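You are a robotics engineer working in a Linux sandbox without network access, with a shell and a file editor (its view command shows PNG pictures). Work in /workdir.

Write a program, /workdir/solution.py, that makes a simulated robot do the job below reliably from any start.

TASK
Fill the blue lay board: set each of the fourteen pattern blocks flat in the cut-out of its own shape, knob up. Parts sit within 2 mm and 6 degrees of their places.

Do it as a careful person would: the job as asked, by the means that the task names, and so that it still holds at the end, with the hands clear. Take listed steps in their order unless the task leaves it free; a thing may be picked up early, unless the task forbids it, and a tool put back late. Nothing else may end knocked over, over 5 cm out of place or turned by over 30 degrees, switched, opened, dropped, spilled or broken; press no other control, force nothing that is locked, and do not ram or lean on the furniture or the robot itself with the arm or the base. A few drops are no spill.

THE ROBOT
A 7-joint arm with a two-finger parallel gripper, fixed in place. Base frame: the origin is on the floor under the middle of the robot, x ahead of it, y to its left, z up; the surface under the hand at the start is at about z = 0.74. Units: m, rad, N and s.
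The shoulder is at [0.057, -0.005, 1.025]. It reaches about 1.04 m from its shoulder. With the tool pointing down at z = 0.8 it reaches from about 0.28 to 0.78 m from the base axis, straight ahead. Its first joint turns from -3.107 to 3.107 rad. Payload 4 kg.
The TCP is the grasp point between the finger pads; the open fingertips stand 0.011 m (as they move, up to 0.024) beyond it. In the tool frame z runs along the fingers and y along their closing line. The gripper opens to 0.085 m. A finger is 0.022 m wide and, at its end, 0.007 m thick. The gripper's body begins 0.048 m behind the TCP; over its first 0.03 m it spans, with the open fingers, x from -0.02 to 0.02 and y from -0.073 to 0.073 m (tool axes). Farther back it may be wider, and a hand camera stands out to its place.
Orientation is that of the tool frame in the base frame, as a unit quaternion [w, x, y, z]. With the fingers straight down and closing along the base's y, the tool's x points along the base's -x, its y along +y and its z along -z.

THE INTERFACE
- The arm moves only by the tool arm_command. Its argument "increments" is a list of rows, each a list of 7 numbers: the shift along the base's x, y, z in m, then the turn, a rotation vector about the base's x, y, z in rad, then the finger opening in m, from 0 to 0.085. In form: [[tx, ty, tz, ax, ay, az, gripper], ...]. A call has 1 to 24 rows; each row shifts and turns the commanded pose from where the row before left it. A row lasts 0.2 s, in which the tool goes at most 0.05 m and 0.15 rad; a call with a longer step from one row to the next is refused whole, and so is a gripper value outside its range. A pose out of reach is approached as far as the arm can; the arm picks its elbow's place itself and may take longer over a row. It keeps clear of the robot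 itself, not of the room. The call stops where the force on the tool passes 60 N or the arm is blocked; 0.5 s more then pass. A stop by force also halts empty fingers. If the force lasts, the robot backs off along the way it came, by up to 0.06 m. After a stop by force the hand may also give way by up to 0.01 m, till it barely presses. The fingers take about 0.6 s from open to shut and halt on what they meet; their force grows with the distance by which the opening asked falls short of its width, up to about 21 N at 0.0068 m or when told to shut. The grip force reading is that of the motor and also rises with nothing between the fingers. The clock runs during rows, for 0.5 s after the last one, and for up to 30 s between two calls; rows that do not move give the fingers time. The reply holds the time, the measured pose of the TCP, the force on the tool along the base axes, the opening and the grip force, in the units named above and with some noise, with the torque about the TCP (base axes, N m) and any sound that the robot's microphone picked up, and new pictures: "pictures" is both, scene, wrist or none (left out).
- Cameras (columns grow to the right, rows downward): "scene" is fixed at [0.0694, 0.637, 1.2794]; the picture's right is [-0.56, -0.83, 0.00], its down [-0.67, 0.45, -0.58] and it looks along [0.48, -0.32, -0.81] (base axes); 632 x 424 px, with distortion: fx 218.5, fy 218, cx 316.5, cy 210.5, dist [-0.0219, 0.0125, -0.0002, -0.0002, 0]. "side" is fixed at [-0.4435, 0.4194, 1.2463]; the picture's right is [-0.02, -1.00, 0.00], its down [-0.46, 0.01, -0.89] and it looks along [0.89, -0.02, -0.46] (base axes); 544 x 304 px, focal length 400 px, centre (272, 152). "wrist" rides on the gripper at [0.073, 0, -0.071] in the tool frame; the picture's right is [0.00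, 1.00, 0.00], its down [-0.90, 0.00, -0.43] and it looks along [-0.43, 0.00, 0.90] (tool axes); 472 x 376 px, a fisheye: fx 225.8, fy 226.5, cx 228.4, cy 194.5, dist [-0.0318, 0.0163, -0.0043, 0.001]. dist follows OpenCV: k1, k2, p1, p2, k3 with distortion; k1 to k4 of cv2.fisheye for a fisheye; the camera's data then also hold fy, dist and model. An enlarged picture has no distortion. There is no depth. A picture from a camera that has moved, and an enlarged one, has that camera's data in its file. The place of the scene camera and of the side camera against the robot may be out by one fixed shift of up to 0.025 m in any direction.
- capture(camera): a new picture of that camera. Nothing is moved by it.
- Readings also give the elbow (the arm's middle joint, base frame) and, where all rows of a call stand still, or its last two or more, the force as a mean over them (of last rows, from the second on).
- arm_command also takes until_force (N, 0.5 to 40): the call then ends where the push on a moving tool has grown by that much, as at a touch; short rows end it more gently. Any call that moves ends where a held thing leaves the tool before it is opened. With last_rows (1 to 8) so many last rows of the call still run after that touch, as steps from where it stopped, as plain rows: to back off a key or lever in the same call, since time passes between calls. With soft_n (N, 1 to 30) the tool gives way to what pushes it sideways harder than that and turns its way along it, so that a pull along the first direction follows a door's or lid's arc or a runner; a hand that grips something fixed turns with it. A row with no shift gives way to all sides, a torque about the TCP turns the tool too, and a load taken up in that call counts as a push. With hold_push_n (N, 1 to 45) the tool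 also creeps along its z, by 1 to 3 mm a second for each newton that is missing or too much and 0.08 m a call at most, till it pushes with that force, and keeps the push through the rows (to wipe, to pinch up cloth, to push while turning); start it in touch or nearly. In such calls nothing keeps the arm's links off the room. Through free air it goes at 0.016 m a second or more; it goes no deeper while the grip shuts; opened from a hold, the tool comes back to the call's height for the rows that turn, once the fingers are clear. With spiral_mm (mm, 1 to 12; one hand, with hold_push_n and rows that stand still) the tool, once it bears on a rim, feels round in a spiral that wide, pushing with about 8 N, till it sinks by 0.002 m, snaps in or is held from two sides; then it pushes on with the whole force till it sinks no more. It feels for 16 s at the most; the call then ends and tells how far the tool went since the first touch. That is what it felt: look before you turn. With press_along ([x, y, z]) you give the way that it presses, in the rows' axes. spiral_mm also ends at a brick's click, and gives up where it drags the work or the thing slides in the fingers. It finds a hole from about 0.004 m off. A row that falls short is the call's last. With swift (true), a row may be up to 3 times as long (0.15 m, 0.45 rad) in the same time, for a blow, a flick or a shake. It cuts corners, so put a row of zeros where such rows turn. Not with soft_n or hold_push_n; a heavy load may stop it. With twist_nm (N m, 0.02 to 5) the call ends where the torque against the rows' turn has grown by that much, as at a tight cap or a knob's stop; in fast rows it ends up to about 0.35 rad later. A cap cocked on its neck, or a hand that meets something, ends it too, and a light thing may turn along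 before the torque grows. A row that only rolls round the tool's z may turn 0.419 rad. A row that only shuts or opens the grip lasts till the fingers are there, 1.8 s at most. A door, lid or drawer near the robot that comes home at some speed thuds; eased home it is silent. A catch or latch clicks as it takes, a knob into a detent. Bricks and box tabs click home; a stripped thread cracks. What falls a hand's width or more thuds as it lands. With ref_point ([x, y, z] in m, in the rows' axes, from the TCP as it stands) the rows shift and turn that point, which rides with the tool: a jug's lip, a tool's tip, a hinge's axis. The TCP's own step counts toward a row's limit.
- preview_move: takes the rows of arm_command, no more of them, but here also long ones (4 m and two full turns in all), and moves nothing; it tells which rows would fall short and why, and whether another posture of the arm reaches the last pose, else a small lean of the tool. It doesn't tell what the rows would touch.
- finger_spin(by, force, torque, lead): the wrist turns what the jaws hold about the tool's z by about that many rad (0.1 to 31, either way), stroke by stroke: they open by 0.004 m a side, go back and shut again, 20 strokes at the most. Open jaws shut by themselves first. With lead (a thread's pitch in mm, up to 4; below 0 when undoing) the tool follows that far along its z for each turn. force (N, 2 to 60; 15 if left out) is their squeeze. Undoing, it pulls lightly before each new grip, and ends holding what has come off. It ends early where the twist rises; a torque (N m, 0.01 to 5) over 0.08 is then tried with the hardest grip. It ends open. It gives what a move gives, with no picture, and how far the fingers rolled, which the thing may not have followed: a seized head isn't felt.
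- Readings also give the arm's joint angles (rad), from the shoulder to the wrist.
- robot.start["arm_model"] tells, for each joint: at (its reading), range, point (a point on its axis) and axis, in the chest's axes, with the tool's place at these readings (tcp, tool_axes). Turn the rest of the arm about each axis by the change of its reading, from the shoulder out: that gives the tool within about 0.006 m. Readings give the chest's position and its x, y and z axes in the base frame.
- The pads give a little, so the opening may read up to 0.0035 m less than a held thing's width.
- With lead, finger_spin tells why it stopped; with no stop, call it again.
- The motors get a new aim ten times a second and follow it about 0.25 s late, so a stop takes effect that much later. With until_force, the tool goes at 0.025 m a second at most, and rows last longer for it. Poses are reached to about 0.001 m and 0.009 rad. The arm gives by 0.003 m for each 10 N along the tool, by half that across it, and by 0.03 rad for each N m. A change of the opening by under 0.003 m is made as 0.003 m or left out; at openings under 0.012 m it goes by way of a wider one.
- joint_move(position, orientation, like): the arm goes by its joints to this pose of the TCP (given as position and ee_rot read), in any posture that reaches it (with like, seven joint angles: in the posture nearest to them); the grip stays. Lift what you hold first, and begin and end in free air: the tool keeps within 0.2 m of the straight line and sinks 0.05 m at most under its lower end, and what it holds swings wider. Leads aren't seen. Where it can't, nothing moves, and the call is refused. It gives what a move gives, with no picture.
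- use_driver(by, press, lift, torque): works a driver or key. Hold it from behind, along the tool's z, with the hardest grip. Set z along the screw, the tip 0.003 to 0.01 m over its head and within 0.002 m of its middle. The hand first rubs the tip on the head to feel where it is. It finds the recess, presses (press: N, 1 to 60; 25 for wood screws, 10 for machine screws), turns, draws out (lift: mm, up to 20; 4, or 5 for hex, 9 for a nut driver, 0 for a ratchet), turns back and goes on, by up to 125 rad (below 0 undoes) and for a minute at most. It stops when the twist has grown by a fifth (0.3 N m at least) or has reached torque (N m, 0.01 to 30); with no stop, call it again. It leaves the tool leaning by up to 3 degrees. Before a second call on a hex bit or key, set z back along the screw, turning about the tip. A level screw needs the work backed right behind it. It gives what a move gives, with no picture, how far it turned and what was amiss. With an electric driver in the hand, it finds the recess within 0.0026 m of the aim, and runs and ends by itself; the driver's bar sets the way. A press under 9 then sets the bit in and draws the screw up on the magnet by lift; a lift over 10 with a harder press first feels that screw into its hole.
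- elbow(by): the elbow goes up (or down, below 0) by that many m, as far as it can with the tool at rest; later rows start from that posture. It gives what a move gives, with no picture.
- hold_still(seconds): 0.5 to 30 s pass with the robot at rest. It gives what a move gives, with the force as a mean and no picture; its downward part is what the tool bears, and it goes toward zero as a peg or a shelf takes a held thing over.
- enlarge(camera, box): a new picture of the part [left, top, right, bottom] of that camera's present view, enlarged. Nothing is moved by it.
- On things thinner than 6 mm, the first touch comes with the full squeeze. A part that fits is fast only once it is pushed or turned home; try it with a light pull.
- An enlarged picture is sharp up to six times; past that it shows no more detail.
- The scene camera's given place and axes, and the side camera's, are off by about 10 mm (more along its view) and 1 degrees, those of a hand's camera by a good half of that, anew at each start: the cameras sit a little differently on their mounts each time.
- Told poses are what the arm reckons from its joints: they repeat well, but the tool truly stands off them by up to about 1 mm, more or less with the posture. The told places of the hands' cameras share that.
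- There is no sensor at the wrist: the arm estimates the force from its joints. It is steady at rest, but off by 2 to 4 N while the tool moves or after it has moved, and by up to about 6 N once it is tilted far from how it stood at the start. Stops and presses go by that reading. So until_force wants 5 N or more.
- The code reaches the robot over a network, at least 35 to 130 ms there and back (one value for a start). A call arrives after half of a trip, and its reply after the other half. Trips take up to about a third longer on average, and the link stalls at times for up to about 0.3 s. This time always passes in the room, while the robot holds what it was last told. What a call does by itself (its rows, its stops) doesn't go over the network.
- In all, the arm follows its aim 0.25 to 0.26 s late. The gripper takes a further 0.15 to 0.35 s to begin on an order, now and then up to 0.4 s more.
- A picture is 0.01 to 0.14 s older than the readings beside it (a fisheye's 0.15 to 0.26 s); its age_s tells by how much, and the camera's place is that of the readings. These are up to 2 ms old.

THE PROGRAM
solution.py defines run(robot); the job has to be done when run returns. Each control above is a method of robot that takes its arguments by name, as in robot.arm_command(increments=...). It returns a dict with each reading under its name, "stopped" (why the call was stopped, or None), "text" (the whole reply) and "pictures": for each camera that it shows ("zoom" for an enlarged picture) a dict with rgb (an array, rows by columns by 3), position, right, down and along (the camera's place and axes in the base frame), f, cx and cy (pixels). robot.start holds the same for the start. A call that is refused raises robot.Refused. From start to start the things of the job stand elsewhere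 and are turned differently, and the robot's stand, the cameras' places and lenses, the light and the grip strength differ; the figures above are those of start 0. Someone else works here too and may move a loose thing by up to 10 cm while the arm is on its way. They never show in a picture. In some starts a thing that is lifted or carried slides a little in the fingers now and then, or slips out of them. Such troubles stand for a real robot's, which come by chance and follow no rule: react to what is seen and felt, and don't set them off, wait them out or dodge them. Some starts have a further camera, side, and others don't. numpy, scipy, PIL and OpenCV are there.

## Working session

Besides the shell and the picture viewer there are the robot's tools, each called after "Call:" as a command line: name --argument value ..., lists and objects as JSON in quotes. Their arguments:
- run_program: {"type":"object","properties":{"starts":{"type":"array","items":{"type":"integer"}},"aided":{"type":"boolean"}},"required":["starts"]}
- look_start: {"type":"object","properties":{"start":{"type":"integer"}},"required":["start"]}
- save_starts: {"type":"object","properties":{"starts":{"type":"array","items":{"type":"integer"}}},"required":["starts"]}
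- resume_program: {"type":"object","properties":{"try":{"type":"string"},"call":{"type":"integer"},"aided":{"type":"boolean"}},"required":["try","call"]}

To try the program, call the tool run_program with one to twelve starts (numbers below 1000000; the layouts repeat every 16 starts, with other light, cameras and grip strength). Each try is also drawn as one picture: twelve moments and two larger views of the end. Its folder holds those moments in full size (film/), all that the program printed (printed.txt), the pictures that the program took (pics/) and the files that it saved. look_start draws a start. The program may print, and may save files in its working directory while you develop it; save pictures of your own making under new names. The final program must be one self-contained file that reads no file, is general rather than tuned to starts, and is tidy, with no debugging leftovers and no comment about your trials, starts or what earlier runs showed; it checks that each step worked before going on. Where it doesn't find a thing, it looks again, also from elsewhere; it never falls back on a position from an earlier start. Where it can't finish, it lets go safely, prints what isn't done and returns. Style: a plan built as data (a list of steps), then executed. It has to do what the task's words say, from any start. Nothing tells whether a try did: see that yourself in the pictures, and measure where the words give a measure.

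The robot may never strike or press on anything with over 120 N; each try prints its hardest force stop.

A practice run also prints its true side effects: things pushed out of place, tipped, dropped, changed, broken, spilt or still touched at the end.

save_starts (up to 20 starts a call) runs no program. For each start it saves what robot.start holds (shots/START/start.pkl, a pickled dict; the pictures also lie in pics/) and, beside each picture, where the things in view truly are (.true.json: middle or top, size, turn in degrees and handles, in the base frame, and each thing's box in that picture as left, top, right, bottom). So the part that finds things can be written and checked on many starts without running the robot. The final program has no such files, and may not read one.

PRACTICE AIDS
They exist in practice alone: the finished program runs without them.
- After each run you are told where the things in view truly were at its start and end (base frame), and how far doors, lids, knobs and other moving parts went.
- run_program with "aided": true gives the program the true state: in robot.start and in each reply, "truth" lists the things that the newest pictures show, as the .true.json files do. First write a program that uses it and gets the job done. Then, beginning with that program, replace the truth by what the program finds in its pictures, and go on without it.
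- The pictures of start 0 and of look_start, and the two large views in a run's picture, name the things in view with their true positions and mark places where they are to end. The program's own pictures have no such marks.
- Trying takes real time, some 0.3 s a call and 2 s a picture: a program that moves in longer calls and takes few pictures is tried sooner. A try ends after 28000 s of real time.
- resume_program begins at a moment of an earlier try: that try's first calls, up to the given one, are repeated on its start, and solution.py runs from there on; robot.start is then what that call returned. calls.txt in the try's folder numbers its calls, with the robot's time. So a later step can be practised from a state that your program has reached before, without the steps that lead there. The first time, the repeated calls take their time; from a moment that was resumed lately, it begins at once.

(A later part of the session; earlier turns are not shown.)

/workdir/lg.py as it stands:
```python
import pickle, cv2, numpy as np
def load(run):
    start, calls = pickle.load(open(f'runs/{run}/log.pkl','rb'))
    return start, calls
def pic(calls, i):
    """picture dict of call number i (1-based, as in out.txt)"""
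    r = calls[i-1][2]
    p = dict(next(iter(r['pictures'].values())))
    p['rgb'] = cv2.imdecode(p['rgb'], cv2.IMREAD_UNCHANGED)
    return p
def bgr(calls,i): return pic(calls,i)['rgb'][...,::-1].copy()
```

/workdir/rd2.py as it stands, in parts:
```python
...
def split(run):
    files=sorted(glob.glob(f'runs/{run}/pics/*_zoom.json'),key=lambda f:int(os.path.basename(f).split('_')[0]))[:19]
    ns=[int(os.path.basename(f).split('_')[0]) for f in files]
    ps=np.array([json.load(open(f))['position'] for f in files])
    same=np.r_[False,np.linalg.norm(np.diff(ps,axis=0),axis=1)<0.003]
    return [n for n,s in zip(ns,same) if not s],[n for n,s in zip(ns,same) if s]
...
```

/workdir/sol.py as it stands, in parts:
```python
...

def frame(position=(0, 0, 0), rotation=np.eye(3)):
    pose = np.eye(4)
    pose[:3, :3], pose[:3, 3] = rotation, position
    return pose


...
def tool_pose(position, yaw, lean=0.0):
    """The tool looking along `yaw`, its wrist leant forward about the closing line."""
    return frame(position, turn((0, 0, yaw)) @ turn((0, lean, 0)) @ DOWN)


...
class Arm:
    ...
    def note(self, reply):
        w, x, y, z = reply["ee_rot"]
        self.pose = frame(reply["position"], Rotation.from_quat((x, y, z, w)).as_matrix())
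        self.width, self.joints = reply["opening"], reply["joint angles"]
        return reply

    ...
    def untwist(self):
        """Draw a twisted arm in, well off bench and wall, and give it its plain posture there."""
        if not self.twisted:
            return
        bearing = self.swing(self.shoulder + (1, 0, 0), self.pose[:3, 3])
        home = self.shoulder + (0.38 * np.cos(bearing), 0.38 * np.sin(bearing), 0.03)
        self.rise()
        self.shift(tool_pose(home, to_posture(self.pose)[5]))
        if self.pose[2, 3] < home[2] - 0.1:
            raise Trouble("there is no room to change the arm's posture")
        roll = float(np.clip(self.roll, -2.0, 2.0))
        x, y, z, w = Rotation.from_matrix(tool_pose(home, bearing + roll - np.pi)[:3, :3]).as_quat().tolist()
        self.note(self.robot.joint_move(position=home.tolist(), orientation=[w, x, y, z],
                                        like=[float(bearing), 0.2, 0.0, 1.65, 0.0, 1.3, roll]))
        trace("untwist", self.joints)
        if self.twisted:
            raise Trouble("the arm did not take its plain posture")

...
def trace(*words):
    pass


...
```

```bash
cd /workdir && python3 - <<'EOF'
from lg import *
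np.set_printoptions(precision=2,suppress=True,linewidth=200)
for run in ('046_start6010','046_start6003'):
    s,c=load(run); last=None
    for i,(n,kw,r) in enumerate(c):
        if n=='joint_move':
            print(run,i+1,'from',np.array(last['joint angles']),np.array(last['position']),'like',np.array(kw['like']),np.array(kw['position']), r if isinstance(r,str) else np.array(r['joint angles']))
        if not isinstance(r,str) and 'joint angles' in r: last=r
    tw=[i+1 for i,(n,kw,r) in enumerate(c) if not isinstance(r,str) and 'joint angles' in r and (r['joint angles'][1]<0 or abs(r['joint angles'][2])>2 or r['joint angles'][5]<0)]
    print('twisted at',tw[:1],tw[-1:],len(tw))
    J=np.array([r['joint angles'] for n,kw,r in c if not isinstance(r,str) and 'joint angles' in r]); print(J.min(0),J.max(0))
import glob
for f in sorted(glob.glob('runs/*/calls.txt')):
    t=open(f).read()
    if 'joint_move' in t: print(f.split('/')[1],[l.split()[0] for l in t.split('\n') if 'joint_move' in l], 'REFUSED' if 'untwist' in open(f.replace('calls','printed')).read() else '')
EOF
```

```text
046_start6010 187 from [-1.18  0.25 -0.7   1.6  -2.97 -1.35  1.94] [ 0.37 -0.23  1.05] like [-0.62  0.2   0.    1.65  0.    1.3   1.94] [ 0.37 -0.23  1.05] refused it found no way there; nothing moved
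046_start6010 237 from [-0.92  0.35 -1.11  1.61 -2.83 -1.38 -2.34] [ 0.44 -0.04  1.05] like [-0.1   0.2   0.    1.65  0.    1.3  -2.  ] [ 0.44 -0.04  1.05] [-0.06  0.18  0.07  1.63 -0.01  1.33 -1.97]
046_start6010 677 from [ 0.39  0.2   0.73  1.65  3.01 -1.34 -2.1 ] [ 0.43 -0.08  1.06] like [-0.18  0.2   0.    1.65  0.    1.3  -2.  ] [ 0.43 -0.07  1.05] [-0.18  0.18  0.02  1.63 -0.01  1.33 -1.98]
twisted at [134] [723] 65
[-1.66  0.18 -1.62  0.54 -2.97 -1.54 -2.73] [1.28 1.78 1.09 2.37 3.01 1.62 2.59]
046_start6003 328 from [-0.31  0.2   0.63  1.64  3.02 -1.34 -2.18] [ 0.32 -0.28  1.06] like [-0.81  0.2   0.    1.65  0.    1.3  -2.  ] [ 0.32 -0.28  1.05] [-0.82  0.19  0.    1.62 -0.    1.33 -1.99]
046_start6003 446 from [-0.96  0.24 -0.66  1.61 -2.99 -1.34  2.26] [ 0.41 -0.17  1.05] like [-0.44  0.2   0.    1.65  0.    1.3   2.  ] [ 0.41 -0.17  1.05] refused it found no way there; nothing moved
046_start6003 476 from [-1.02  0.3  -0.91  1.6  -2.9  -1.36  1.91] [ 0.42 -0.12  1.06] like [-0.32  0.2   0.    1.65  0.    1.3   1.91] [ 0.42 -0.13  1.05] refused it found no way there; nothing moved
046_start6003 548 from [-0.93  0.38 -1.13  1.6  -2.8  -1.39  1.18] [ 0.44 -0.04  1.05] like [-0.1   0.2   0.    1.65  0.    1.3   1.18] [ 0.44 -0.04  1.05] refused it found no way there; nothing moved
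046_start6003 578 from [-0.87  0.47 -1.32  1.6  -2.69 -1.44  1.61] [0.44 0.01 1.05] like [0.03 0.2  0.   1.65 0.   1.3  1.61] [0.44 0.01 1.05] refused it found no way there; nothing moved
046_start6003 752 from [-0.88  0.33 -1.01  1.6  -2.86 -1.37  1.37] [ 0.44 -0.05  1.05] like [-0.12  0.2   0.    1.65  0.    1.3   1.37] [ 0.44 -0.05  1.05] refused it found no way there; nothing moved
046_start6003 782 from [-0.75  0.42 -1.23  1.6  -2.75 -1.41  1.83] [0.44 0.04 1.05] like [0.13 0.2  0.   1.65 0.   1.3  1.83] [0.44 0.04 1.05] refused it found no way there; nothing moved
046_start6003 834 from [-0.93  0.6  -1.53  1.6  -2.54 -1.52  1.21] [ 0.44 -0.01  1.06] like [-0.    0.2   0.    1.65  0.    1.3   1.21] [ 0.44 -0.01  1.05] refused it found no way there; nothing moved
046_start6003 878 from [-1.    0.3  -0.92  1.6  -2.9  -1.36 -2.53] [ 0.43 -0.12  1.06] like [-0.3   0.2   0.    1.65  0.    1.3  -2.  ] [ 0.43 -0.12  1.05] [-0.28  0.18  0.05  1.63 -0.01  1.33 -1.97]
twisted at [317] [877] 229
[-2.07  0.14 -1.53  0.44 -2.99 -1.87 -2.8 ] [1.44 1.67 1.03 2.51 3.02 1.51 2.28]
020_start1025 ['2'] 
020_start2003 ['2'] 
020_start2004 ['2'] 
027_start3066 ['2'] 
036_start13 ['403', '577'] 
046_start6000 ['88'] 
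046_start6003 ['328', '871'] REFUSED
046_start6010 ['236', '676'] REFUSED
```

```bash
cd /workdir && sed -n 183,188p runs/046_start6010/calls.txt && cat > solution.py <<'EOF'
import numpy as np
from scipy.spatial.transform import Rotation
def run(robot):
    r = robot.hold_still(seconds=0.5); print(r["joint angles"], r["position"])
    home = np.array(r["position"]); bearing = float(np.arctan2(home[1] + 0.005, home[0] - 0.058))
    for roll in (1.94, 2.8, 1.0, 0.0, -1.0, -2.0, -2.8):
        m = Rotation.from_rotvec((0, 0, bearing + roll - np.pi)).as_matrix() @ np.diag([-1.0, 1, -1])
        x, y, z, w = Rotation.from_matrix(m).as_quat().tolist()
        try:
            r = robot.joint_move(position=home.tolist(), orientation=[w, x, y, z], like=[bearing, 0.2, 0.0, 1.65, 0.0, 1.3, roll])
            print(roll, "ok", r["joint angles"], r["text"][:300]); return
        except robot.Refused as e:
            print(roll, e)
EOF
```

```text
183 228.7 s capture
184 230.9 s arm_command
185 232.7 s arm_command
186 235.1 s arm_command
187 235.2 s preview_move
188 235.3 s preview_move
```

Call:
resume_program --try "046_start6010" --call 186

```text
start 6010: the program ran to its end; ended at 249 s after 6 calls; force stops 0; side effects: none; picture: runs/047_start6010/film.png
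truly, at the start (base frame, m): skirt block middle [0.575, -0.182, 0.753], turned -73.0 degrees; skirt block middle [0.388, 0.316, 0.753], turned 88.0 degrees; bodice block middle [0.427, -0.284, 0.753], turned -116.0 degrees; bodice block middle [0.325, 0.413, 0.753], turned 167.0 degrees; bodice block middle [0.652, 0.13, 0.753], turned -21.0 degrees; bodice block middle [0.336, -0.423, 0.753], turned -106.0 degrees; sleeve block middle [0.345, 0.515, 0.753], turned 38.0 degrees; sleeve block middle [0.636, -0.311, 0.753], turned 164.0 degrees; yoke block middle [0.305, 0.184, 0.753], turned -70.0 degrees; collar block middle [0.531, -0.298, 0.753], turned -71.0 degrees; facing block middle [0.556, 0.552, 0.753], turned -64.0 degrees; pocket block middle [0.495, -0.423, 0.753], turned -73.0 degrees; cuff block middle [0.462, -0.187, 0.753], turned 49.0 degrees; cuff block middle [0.569, 0.29, 0.753], turned 41.0 degrees; lay board middle [0.475, 0.052, 0.749], turned -90.0 degrees
truly, at the end (base frame, m): skirt block middle [0.575, -0.182, 0.753], turned -73.0 degrees; skirt block middle [0.388, 0.316, 0.753], turned 88.0 degrees; bodice block middle [0.427, -0.284, 0.753], turned -116.0 degrees; bodice block middle [0.325, 0.413, 0.753], turned 167.0 degrees; bodice block middle [0.652, 0.13, 0.753], turned -21.0 degrees; bodice block middle [0.336, -0.423, 0.753], turned -106.0 degrees; sleeve block middle [0.345, 0.515, 0.753], turned 38.0 degrees; sleeve block middle [0.636, -0.311, 0.753], turned 164.0 degrees; yoke block middle [0.305, 0.184, 0.753], turned -70.0 degrees; collar block middle [0.418, 0.03, 0.767], turned -90.0 degrees; facing block middle [0.556, 0.552, 0.753], turned -64.0 degrees; pocket block middle [0.495, -0.423, 0.753], turned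 -73.0 degrees; cuff block middle [0.526, -0.328, 0.753], turned 172.0 degrees; cuff block middle [0.569, 0.29, 0.753], turned 41.0 degrees; lay board middle [0.475, 0.052, 0.749], turned -90.0 degrees
[-1.178, 0.253, -0.705, 1.602, -2.972, -1.349, 1.941] [0.37, -0.2251, 1.0548]
1.94 it found no way there; nothing moved
2.8 it found no way there; nothing moved
1.0 it found no way there; nothing moved
0.0 it found no way there; nothing moved
-1.0 ok [-0.597, 0.185, 0.044, 1.625, -0.012, 1.333, -0.967] clock: 248.9
position: [0.3702, -0.2248, 1.0547]
ee_rot: [0.002, -0.693, 0.721, 0.001]
wrist_force: [1.3, 0.9, 0.4]
wrist_torque: [-0.15, 0.19, 0.06]
opening: 0.022
grasp_force: 0.1
joint angles: [-0.597, 0.185, 0.044, 1.625, -0.012, 1.333, -0.967]
elbow: [0.121, -0.0479, 1.4379]
chest position: [0.
```

```bash
cd /workdir && cp fallback_final_v4.py solution.py
```

```text
(no output)
```

```bash
cd /workdir && python3 - <<'EOF'
p='src/f_arm.py'; s=open(p).read()
old=s[s.index('        roll = float(np.clip(self.roll, -2.0, 2.0))'):s.index('        trace("untwist"')]
new='''        for roll in (float(np.clip(self.roll, -2.0, 2.0)), -1.0, 1.0, -2.0, 2.0, 0.0):
            x, y, z, w = Rotation.from_matrix(tool_pose(home, bearing + roll - np.pi)[:3, :3]).as_quat().tolist()
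            try:
                self.note(self.robot.joint_move(position=home.tolist(), orientation=[w, x, y, z],
                                                like=[float(bearing), 0.2, 0.0, 1.65, 0.0, 1.3, roll]))
                break
            except self.robot.Refused:
                continue
'''
s=s.replace(old,new); open(p,'w').write(s)
EOF
cat src/[a-z]_*.py > sol.py; python3 final.py && cp final_solution.py solution.py && diff fallback_final_v4.py solution.py; md5sum solution.py; grep -nE "trace\(|open\(|pickle|truth|start [0-9]|trial" solution.py
python3 - <<'EOF'
import ast,re
src=open('/workdir/solution.py').read(); t=ast.parse(src)
names=[n.name for n in ast.walk(t) if isinstance(n,(ast.FunctionDef,ast.ClassDef))]+[x.id for n in t.body if isinstance(n,ast.Assign) for x in n.targets if isinstance(x,ast.Name)]
print('unused:',[n for n in names if len(re.findall(r'\b'+n+r'\b',src))<2 and n not in('run','__init__')])
EOF
```

```text
1621 lines; long: []
790,791c790,794
<         lowest = (carry(pose, HAND[4:, :3])[:, 2] - HAND[4:, 3]).min()
<         return self.excess(pose) <= 0 and lowest > CLEAR_Z - 0.005
---
>         """Whether a pose is in bounds, with the hand's body clear of the knobs that may be under it."""
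>         balls, radii = carry(pose, HAND[4:, :3]), HAND[4:, 3]
>         outside = np.abs(carry(np.linalg.inv(self.bench), balls)[:, :2]) - BOARD_HALF
>         knobs = np.where(outside.max(axis=1) < radii, SEATED_Z, LYING_Z) + KNOB_HEIGHT
>         return self.excess(pose) <= 0 and np.all(balls[:, 2] - radii > knobs + 0.007)
911,914c914,921
<         roll = float(np.clip(self.roll, -2.0, 2.0))
<         x, y, z, w = Rotation.from_matrix(tool_pose(home, bearing + roll - np.pi)[:3, :3]).as_quat().tolist()
<         self.note(self.robot.joint_move(position=home.tolist(), orientation=[w, x, y, z],
<                                         like=[float(bearing), 0.2, 0.0, 1.65, 0.0, 1.3, roll]))
---
>         for roll in (float(np.clip(self.roll, -2.0, 2.0)), -1.0, 1.0, -2.0, 2.0, 0.0):
>             x, y, z, w = Rotation.from_matrix(tool_pose(home, bearing + roll - np.pi)[:3, :3]).as_quat().tolist()
>             try:
>                 self.note(self.robot.joint_move(position=home.tolist(), orientation=[w, x, y, z],
>                                                 like=[float(bearing), 0.2, 0.0, 1.65, 0.0, 1.3, roll]))
>                 break
>             except self.robot.Refused:
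>                 continue
989,995c996,998
< def righting_grasps(block, ground):
<     """Grasps of a toppled block, by its knob or else by its upper edge.
< 
<     Each comes with the tool's pose for setting the block down at the origin.
<     """
<     axis = block.pose[:3, 2]
<     facing = np.arctan2(-axis[1], -axis[0])
---
> def knob_grasps(block, ground):
>     """Grasps of a toppled block by its knob, each with the tool's pose for setting it down at the origin."""
>     facing = np.arctan2(-block.pose[1, 2], -block.pose[0, 2])
1003c1006,1011
<     heights = block.edge[:, 2]
---
> 
> 
> def edge_grasps(block):
>     """The same for grasps by its upper edge, where the shutting fingers turn the plate into their plane."""
>     axis, heights = block.pose[:3, 2], block.edge[:, 2]
>     facing = turn((0, 0, np.arctan2(-axis[1], -axis[0])))
1005,1008c1013,1016
<     standing = tool_pose((0, 0, 0), 0, np.radians(35)) @ frame((0, 0, -np.ptp(heights) / np.linalg.norm(axis[:2])))
<     for lean, roll in product(np.radians([-30, -15]), (np.pi / 2, -np.pi / 2)):
<         pinch = frame((0, 0, 0.009 - FINGERTIP), turn((0, 0, roll)))
<         yield tool_pose(ridge, facing, lean) @ pinch, standing @ pinch
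---
>     standing = frame(rotation=turn((0, np.radians(35), 0))) @ frame((0, 0, np.ptp(heights) / np.linalg.norm(axis[:2])))
>     for sideways, lean, yaw in product(np.radians([0, 25]), np.radians([-30, -15, 0, 20]), (np.pi / 2, -np.pi / 2)):
>         pinch = touching_pose((0, 0, 0), 0.009, yaw, sideways)
>         yield frame(ridge, facing @ turn((0, lean, 0))) @ pinch, standing @ pinch
1392c1400,1401
<         grasps = list(righting_grasps(block, BOARD_Z - RECESS if self.on_board(here) else BENCH_Z))
---
>         by_knob = list(knob_grasps(block, BOARD_Z - RECESS if self.on_board(here) else BENCH_Z))
>         by_edge = list(edge_grasps(block))
1394c1403
<         for grasp, release in grasps if block.cutout.failures % 3 else grasps[::-1]:
---
>         for grasp, release in by_knob + by_edge if block.cutout.failures % 3 else by_edge + by_knob:
360df05489f0c068f119bc33383370d6  solution.py
unused: []
```

Call:
run_program --starts '[7000,7001,7002,7003,7004,7005,7006,7007]'

```text
start 7000: the program ran to its end; ended at 602 s after 542 calls; force stops 0; side effects: none; picture: runs/048_start7000/film.png
truly, at the start (base frame, m): skirt block middle [0.618, -0.081, 0.753], turned 80.0 degrees; skirt block middle [0.224, 0.27, 0.753], turned 45.0 degrees; bodice block middle [0.837, 0.115, 0.753], turned -121.0 degrees; bodice block middle [0.323, 0.578, 0.753], turned -110.0 degrees; bodice block middle [0.161, 0.772, 0.753], turned -138.0 degrees; bodice block middle [0.461, 0.009, 0.753], turned 43.0 degrees; sleeve block middle [0.147, 0.579, 0.753], turned -126.0 degrees; sleeve block middle [0.594, 0.386, 0.753], turned -136.0 degrees; yoke block middle [0.139, 0.428, 0.753], turned 65.0 degrees; collar block middle [0.686, 0.278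, 0.753], turned -57.0 degrees; facing block middle [0.258, 0.714, 0.753], turned 131.0 degrees; pocket block middle [0.524, 0.119, 0.753], turned 71.0 degrees; cuff block middle [0.674, 0.043, 0.753], turned 147.0 degrees; cuff block middle [0.244, 0.508, 0.753], turned -23.0 degrees; lay board middle [0.405, 0.337, 0.749], turned -45.0 degrees
truly, at the end (base frame, m): skirt block middle [0.292, 0.393, 0.767], turned -45.0 degrees; skirt block middle [0.338, 0.346, 0.767], turned 135.0 degrees; bodice block middle [0.361, 0.475, 0.767], turned -45.0 degrees; bodice block middle [0.404, 0.432, 0.767], turned -45.0 degrees; bodice block middle [0.446, 0.391, 0.767], turned -45.0 degrees; bodice block middle [0.487, 0.35, 0.767], turned -45.0 degrees; sleeve block middle [0.522, 0.286, 0.767], turned -45.0 degrees; sleeve block middle [0.414, 0.317, 0.767], turned -45.0 degrees; yoke block middle [0.555, 0.318, 0.767], turned -45.0 degrees; collar block middle [0.38, 0.282, 0.767], turned -45.0 degrees; facing block middle [0.459, 0.268, 0.767], turned -45.0 degrees; pocket block middle [0.495, 0.234, 0.767], turned -45.0 degrees; cuff block middle [0.436, 0.228, 0.767], turned -45.0 degrees; cuff block middle [0.348, 0.265, 0.767], turned -45.0 degrees; lay board middle [0.405, 0.337, 0.749], turned -45.0 degrees
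pick: a block was moved
identify: no block where one was expected
All 14 blocks lie in their cut-outs.

start 7001: the program ran to its end; ended at 647 s after 560 calls; force stops 0; side effects: none; picture: runs/048_start7001/film.png
truly, at the start (base frame, m): skirt block middle [0.635, 0.236, 0.753], turned -28.0 degrees; skirt block middle [0.128, 0.652, 0.753], turned 148.0 degrees; bodice block middle [0.593, 0.011, 0.753], turned -151.0 degrees; bodice block middle [0.263, 0.744, 0.753], turned -119.0 degrees; bodice block middle [0.423, 0.618, 0.753], turned 51.0 degrees; bodice block middle [0.512, 0.094, 0.753], turned -18.0 degrees; sleeve block middle [0.252, 0.586, 0.753], turned -107.0 degrees; sleeve block middle [0.732, -0.056, 0.753], turned 174.0 degrees; yoke block middle [0.378, 0.712, 0.753], turned -46.0 degrees; collar block middle [0.649, 0.079, 0.753], turned -17.0 degrees; facing block middle [0.197, 0.504, 0.753], turned 12.0 degrees; pocket block middle [0.784, 0.129, 0.753], turned 129.0 degrees; cuff block middle [0.703, 0.328, 0.753], turned -40.0 degrees; cuff block middle [0.045, 0.695, 0.753], turned 164.0 degrees; lay board middle [0.441, 0.373, 0.749], turned -45.0 degrees
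truly, at the end (base frame, m): skirt block middle [0.328, 0.428, 0.767], turned -45.0 degrees; skirt block middle [0.372, 0.382, 0.767], turned 135.0 degrees; bodice block middle [0.397, 0.51, 0.767], turned -45.0 degrees; bodice block middle [0.439, 0.468, 0.767], turned -45.0 degrees; bodice block middle [0.481, 0.426, 0.767], turned -45.0 degrees; bodice block middle [0.522, 0.386, 0.767], turned -45.0 degrees; sleeve block middle [0.556, 0.32, 0.767], turned -45.0 degrees; sleeve block middle [0.448, 0.352, 0.767], turned -45.0 degrees; yoke block middle [0.59, 0.354, 0.767], turned -45.0 degrees; collar block middle [0.415, 0.318, 0.767], turned -45.0 degrees; facing block middle [0.495, 0.303, 0.767], turned -45.0 degrees; pocket block middle [0.529, 0.27, 0.767], turned -45.0 degrees; cuff block middle [0.471, 0.262, 0.767], turned -45.0 degrees; cuff block middle [0.383, 0.301, 0.767], turned -45.0 degrees; lay board middle [0.441, 0.373, 0.749], turned -45.0 degrees
bring_over: a block slipped out of the fingers
identify: no block where one was expected
All 14 blocks lie in their cut-outs.

start 7002: the program ran to its end; ended at 561 s after 518 calls; force stops 0; side effects: none; picture: runs/048_start7002/film.png
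truly, at the start (base frame, m): skirt block middle [0.575, -0.182, 0.753], turned -73.0 degrees; skirt block middle [0.388, 0.316, 0.753], turned 88.0 degrees; bodice block middle [0.427, -0.284, 0.753], turned -116.0 degrees; bodice block middle [0.325, 0.413, 0.753], turned 167.0 degrees; bodice block middle [0.652, 0.13, 0.753], turned -21.0 degrees; bodice block middle [0.336, -0.423, 0.753], turned -106.0 degrees; sleeve block middle [0.345, 0.515, 0.753], turned 38.0 degrees; sleeve block middle [0.636, -0.311, 0.753], turned 164.0 degrees; yoke block middle [0.305, 0.184, 0.753], turned -70.0 degrees; collar block middle [0.531, -0.298, 0.753], turned -71.0 degrees; facing block middle [0.556, 0.552, 0.753], turned -64.0 degrees; pocket block middle [0.495, -0.423, 0.753], turned -73.0 degrees; cuff block middle [0.462, -0.187, 0.753], turned 49.0 degrees; cuff block middle [0.569, 0.29, 0.753], turned 41.0 degrees; lay board middle [0.475, 0.052, 0.749], turned -90.0 degrees
truly, at the end (base frame, m): skirt block middle [0.434, 0.171, 0.767], turned -90.0 degrees; skirt block middle [0.434, 0.106, 0.767], turned 90.0 degrees; bodice block middle [0.541, 0.18, 0.767], turned -90.0 degrees; bodice block middle [0.541, 0.12, 0.767], turned -90.0 degrees; bodice block middle [0.542, 0.061, 0.767], turned -90.0 degrees; bodice block middle [0.542, 0.004, 0.767], turned -90.0 degrees; sleeve block middle [0.52, -0.067, 0.767], turned -89.0 degrees; sleeve block middle [0.466, 0.031, 0.767], turned -90.0 degrees; yoke block middle [0.567, -0.067, 0.767], turned -90.0 degrees; collar block middle [0.418, 0.031, 0.767], turned -90.0 degrees; facing block middle [0.464, -0.035, 0.767], turned -91.0 degrees; pocket block middle [0.465, -0.084, 0.767], turned -90.0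 degrees; cuff block middle [0.384, 0.042, 0.767], turned -90.0 degrees; cuff block middle [0.419, -0.048, 0.767], turned -90.0 degrees; lay board middle [0.475, 0.052, 0.749], turned -90.0 degrees
pick: the fingers did not get hold of a block
identify: no block where one was expected
All 14 blocks lie in their cut-outs.

start 7003: the program ran to its end; ended at 498 s after 471 calls; force stops 0; side effects: none; picture: runs/048_start7003/film.png
truly, at the start (base frame, m): skirt block middle [0.391, -0.346, 0.753], turned 97.0 degrees; skirt block middle [0.293, -0.054, 0.753], turned -179.0 degrees; bodice block middle [0.297, -0.18, 0.753], turned -157.0 degrees; bodice block middle [0.572, 0.354, 0.753], turned -94.0 degrees; bodice block middle [0.518, 0.144, 0.753], turned -66.0 degrees; bodice block middle [0.482, -0.452, 0.753], turned -152.0 degrees; sleeve block middle [0.413, 0.257, 0.753], turned -175.0 degrees; sleeve block middle [0.641, -0.357, 0.753], turned -88.0 degrees; yoke block middle [0.453, 0.422, 0.753], turned -87.0 degrees; collar block middle [0.607, -0.466, 0.753], turned 71.0 degrees; facing block middle [0.292, 0.261, 0.753], turned -82.0 degrees; pocket block middle [0.529, -0.326, 0.753], turned 101.0 degrees; cuff block middle [0.646, -0.138, 0.753], turned 158.0 degrees; cuff block middle [0.396, 0.156, 0.753], turned -20.0 degrees; lay board middle [0.475, -0.098, 0.749], turned -90.0 degrees
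truly, at the end (base frame, m): skirt block middle [0.434, 0.021, 0.767], turned -90.0 degrees; skirt block middle [0.433, -0.043, 0.767], turned 90.0 degrees; bodice block middle [0.541, 0.03, 0.767], turned -90.0 degrees; bodice block middle [0.541, -0.029, 0.767], turned -90.0 degrees; bodice block middle [0.542, -0.088, 0.767], turned -90.0 degrees; bodice block middle [0.542, -0.147, 0.767], turned -90.0 degrees; sleeve block middle [0.521, -0.216, 0.767], turned -90.0 degrees; sleeve block middle [0.466, -0.119, 0.767], turned -90.0 degrees; yoke block middle [0.567, -0.217, 0.767], turned -90.0 degrees; collar block middle [0.418, -0.118, 0.767], turned -90.0 degrees; facing block middle [0.464, -0.185, 0.767], turned -90.0 degrees; pocket block middle [0.465, -0.233, 0.767], turned -90.0 degrees; cuff block middle [0.383, -0.107, 0.767], turned -90.0 degrees; cuff block middle [0.419, -0.198, 0.767], turned -90.0 degrees; lay board middle [0.475, -0.098, 0.749], turned -90.0 degrees
All 14 blocks lie in their cut-outs.

start 7004: the program ran to its end; ended at 541 s after 465 calls; force stops 0; side effects: none; picture: runs/048_start7004/film.png
truly, at the start (base frame, m): skirt block middle [0.805, 0.049, 0.753], turned -128.0 degrees; skirt block middle [0.219, 0.528, 0.753], turned -95.0 degrees; bodice block middle [0.579, -0.017, 0.753], turned -154.0 degrees; bodice block middle [0.273, 0.666, 0.753], turned -30.0 degrees; bodice block middle [0.091, 0.635, 0.753], turned -2.0 degrees; bodice block middle [0.556, 0.118, 0.753], turned 54.0 degrees; sleeve block middle [0.345, 0.601, 0.753], turned 122.0 degrees; sleeve block middle [0.631, 0.243, 0.753], turned 30.0 degrees; yoke block middle [0.227, 0.276, 0.753], turned 110.0 degrees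; collar block middle [0.443, 0.066, 0.753], turned -103.0 degrees; facing block middle [0.144, 0.725, 0.753], turned 88.0 degrees; pocket block middle [0.673, 0.1, 0.753], turned -168.0 degrees; cuff block middle [0.643, -0.145, 0.753], turned -44.0 degrees; cuff block middle [0.036, 0.486, 0.753], turned 74.0 degrees; lay board middle [0.405, 0.337, 0.749], turned -45.0 degrees
truly, at the end (base frame, m): skirt block middle [0.292, 0.392, 0.767], turned -45.0 degrees; skirt block middle [0.338, 0.345, 0.767], turned 135.0 degrees; bodice block middle [0.362, 0.475, 0.767], turned -45.0 degrees; bodice block middle [0.404, 0.432, 0.767], turned -45.0 degrees; bodice block middle [0.446, 0.391, 0.767], turned -45.0 degrees; bodice block middle [0.487, 0.35, 0.767], turned -45.0 degrees; sleeve block middle [0.521, 0.285, 0.767], turned -45.0 degrees; sleeve block middle [0.414, 0.316, 0.767], turned -45.0 degrees; yoke block middle [0.555, 0.318, 0.767], turned -45.0 degrees; collar block middle [0.38, 0.282, 0.767], turned -46.0 degrees; facing block middle [0.459, 0.268, 0.767], turned -45.0 degrees; pocket block middle [0.495, 0.234, 0.767], turned -45.0 degrees; cuff block middle [0.436, 0.227, 0.767], turned -45.0 degrees; cuff block middle [0.347, 0.265, 0.767], turned -45.0 degrees; lay board middle [0.405, 0.337, 0.749], turned -45.0 degrees
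identify: no block where one was expected
All 14 blocks lie in their cut-outs.

start 7005: the program ran to its end; ended at 497 s after 472 calls; force stops 0; side effects: none; picture: runs/048_start7005/film.png
truly, at the start (base frame, m): skirt block middle [0.568, 0.265, 0.753], turned -20.0 degrees; skirt block middle [0.06, 0.541, 0.753], turned 1.0 degrees; bodice block middle [0.705, 0.211, 0.753], turned -77.0 degrees; bodice block middle [0.236, 0.683, 0.753], turned 176.0 degrees; bodice block middle [-0.076, 0.617, 0.753], turned -127.0 degrees; bodice block middle [0.621, 0.003, 0.753], turned 139.0 degrees; sleeve block middle [0.152, 0.313, 0.753], turned 96.0 degrees; sleeve block middle [0.551, 0.44, 0.753], turned 54.0 degrees; yoke block middle [0.189, 0.592, 0.753], turned -34.0 degrees; collar block middle [0.248, 0.238, 0.753], turned 157.0 degrees; facing block middle [0.081, 0.669, 0.753], turned 62.0 degrees; pocket block middle [0.534, 0.114, 0.753], turned -81.0 degrees; cuff block middle [0.456, 0.15, 0.753], turned -127.0 degrees; cuff block middle [0.003, 0.738, 0.753], turned 49.0 degrees; lay board middle [0.334, 0.408, 0.749], turned -45.0 degrees
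truly, at the end (base frame, m): skirt block middle [0.222, 0.464, 0.767], turned -45.0 degrees; skirt block middle [0.267, 0.417, 0.767], turned 135.0 degrees; bodice block middle [0.291, 0.546, 0.767], turned -46.0 degrees; bodice block middle [0.333, 0.503, 0.767], turned -45.0 degrees; bodice block middle [0.375, 0.461, 0.767], turned -45.0 degrees; bodice block middle [0.417, 0.421, 0.767], turned -45.0 degrees; sleeve block middle [0.343, 0.387, 0.767], turned -45.0 degrees; sleeve block middle [0.451, 0.356, 0.767], turned -45.0 degrees; yoke block middle [0.484, 0.389, 0.767], turned -45.0 degrees; collar block middle [0.309, 0.354, 0.767], turned -45.0 degrees; facing block middle [0.389, 0.339, 0.767], turned -45.0 degrees; pocket block middle [0.424, 0.305, 0.767], turned -45.0 degrees; cuff block middle [0.277, 0.335, 0.767], turned -45.0 degrees; cuff block middle [0.366, 0.297, 0.767], turned -45.0 degrees; lay board middle [0.334, 0.408, 0.749], turned -45.0 degrees
All 14 blocks lie in their cut-outs.

start 7006: the program ran to its end; ended at 511 s after 483 calls; force stops 0; side effects: none; picture: runs/048_start7006/film.png
truly, at the start (base frame, m): skirt block middle [0.766, 0.134, 0.753], turned -140.0 degrees; skirt block middle [0.171, 0.414, 0.753], turned -158.0 degrees; bodice block middle [0.852, -0.001, 0.753], turned -120.0 degrees; bodice block middle [0.331, 0.594, 0.753], turned -15.0 degrees; bodice block middle [0.52, 0.56, 0.753], turned 5.0 degrees; bodice block middle [0.722, 0.269, 0.753], turned 159.0 degrees; sleeve block middle [0.209, 0.605, 0.753], turned -148.0 degrees; sleeve block middle [0.655, 0.101, 0.753], turned -10.0 degrees; yoke block middle [0.266, 0.478, 0.753], turned 159.0 degrees; collar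 block middle [0.711, -0.03, 0.753], turned 82.0 degrees; facing block middle [0.161, 0.672, 0.753], turned 2.0 degrees; pocket block middle [0.593, 0.039, 0.753], turned -25.0 degrees; cuff block middle [0.47, 0.089, 0.753], turned -105.0 degrees; cuff block middle [0.447, 0.609, 0.753], turned -126.0 degrees; lay board middle [0.476, 0.337, 0.749], turned -45.0 degrees
truly, at the end (base frame, m): skirt block middle [0.363, 0.393, 0.767], turned -45.0 degrees; skirt block middle [0.408, 0.346, 0.767], turned 135.0 degrees; bodice block middle [0.432, 0.475, 0.767], turned -45.0 degrees; bodice block middle [0.474, 0.432, 0.767], turned -45.0 degrees; bodice block middle [0.517, 0.391, 0.767], turned -45.0 degrees; bodice block middle [0.558, 0.35, 0.767], turned -45.0 degrees; sleeve block middle [0.484, 0.317, 0.767], turned -45.0 degrees; sleeve block middle [0.592, 0.285, 0.767], turned -45.0 degrees; yoke block middle [0.625, 0.318, 0.767], turned -45.0 degrees; collar block middle [0.451, 0.282, 0.767], turned -45.0 degrees; facing block middle [0.53, 0.268, 0.767], turned -45.0 degrees; pocket block middle [0.565, 0.234, 0.767], turned -45.0 degrees; cuff block middle [0.418, 0.266, 0.767], turned -45.0 degrees; cuff block middle [0.507, 0.227, 0.767], turned -45.0 degrees; lay board middle [0.476, 0.337, 0.749], turned -45.0 degrees
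All 14 blocks lie in their cut-outs.

start 7007: the program ran to its end; ended at 598 s after 534 calls; force stops 0; side effects: none; picture: runs/048_start7007/film.png
truly, at the start (base frame, m): skirt block middle [0.691, 0.216, 0.753], turned -39.0 degrees; skirt block middle [0.073, 0.464, 0.753], turned -103.0 degrees; bodice block middle [0.689, -0.021, 0.753], turned 53.0 degrees; bodice block middle [0.267, 0.675, 0.753], turned 134.0 degrees; bodice block middle [0.548, 0.432, 0.753], turned 40.0 degrees; bodice block middle [0.495, 0.002, 0.753], turned -170.0 degrees; sleeve block middle [0.219, 0.449, 0.753], turned -158.0 degrees; sleeve block middle [0.807, -0.001, 0.753], turned -152.0 degrees; yoke block middle [0.293, 0.606, 0.753], turned 61.0 degrees; collar block middle [0.578, 0.062, 0.753], turned 125.0 degrees; facing block middle [0.091, 0.619, 0.753], turned 80.0 degrees; pocket block middle [0.743, 0.103, 0.753], turned -162.0 degrees; cuff block middle [0.687, -0.165, 0.753], turned -103.0 degrees; cuff block middle [0.449, 0.524, 0.753], turned -16.0 degrees; lay board middle [0.441, 0.302, 0.749], turned -45.0 degrees
truly, at the end (base frame, m): skirt block middle [0.327, 0.357, 0.767], turned -45.0 degrees; skirt block middle [0.372, 0.31, 0.767], turned 135.0 degrees; bodice block middle [0.397, 0.439, 0.767], turned -45.0 degrees; bodice block middle [0.439, 0.396, 0.767], turned -45.0 degrees; bodice block middle [0.481, 0.355, 0.767], turned -45.0 degrees; bodice block middle [0.522, 0.314, 0.767], turned -45.0 degrees; sleeve block middle [0.557, 0.25, 0.767], turned -45.0 degrees; sleeve block middle [0.449, 0.281, 0.767], turned -45.0 degrees; yoke block middle [0.59, 0.283, 0.767], turned -45.0 degrees; collar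 block middle [0.415, 0.247, 0.767], turned -45.0 degrees; facing block middle [0.495, 0.233, 0.767], turned -44.0 degrees; pocket block middle [0.53, 0.199, 0.767], turned -45.0 degrees; cuff block middle [0.471, 0.191, 0.767], turned -45.0 degrees; cuff block middle [0.383, 0.23, 0.767], turned -45.0 degrees; lay board middle [0.441, 0.302, 0.749], turned -45.0 degrees
bring_over: a block slipped out of the fingers
identify: no block where one was expected
All 14 blocks lie in their cut-outs.
```

```bash
cd /workdir && md5sum solution.py final_solution.py && wc -l solution.py
```

```text
360df05489f0c068f119bc33383370d6  solution.py
360df05489f0c068f119bc33383370d6  final_solution.py
1621 solution.py
```

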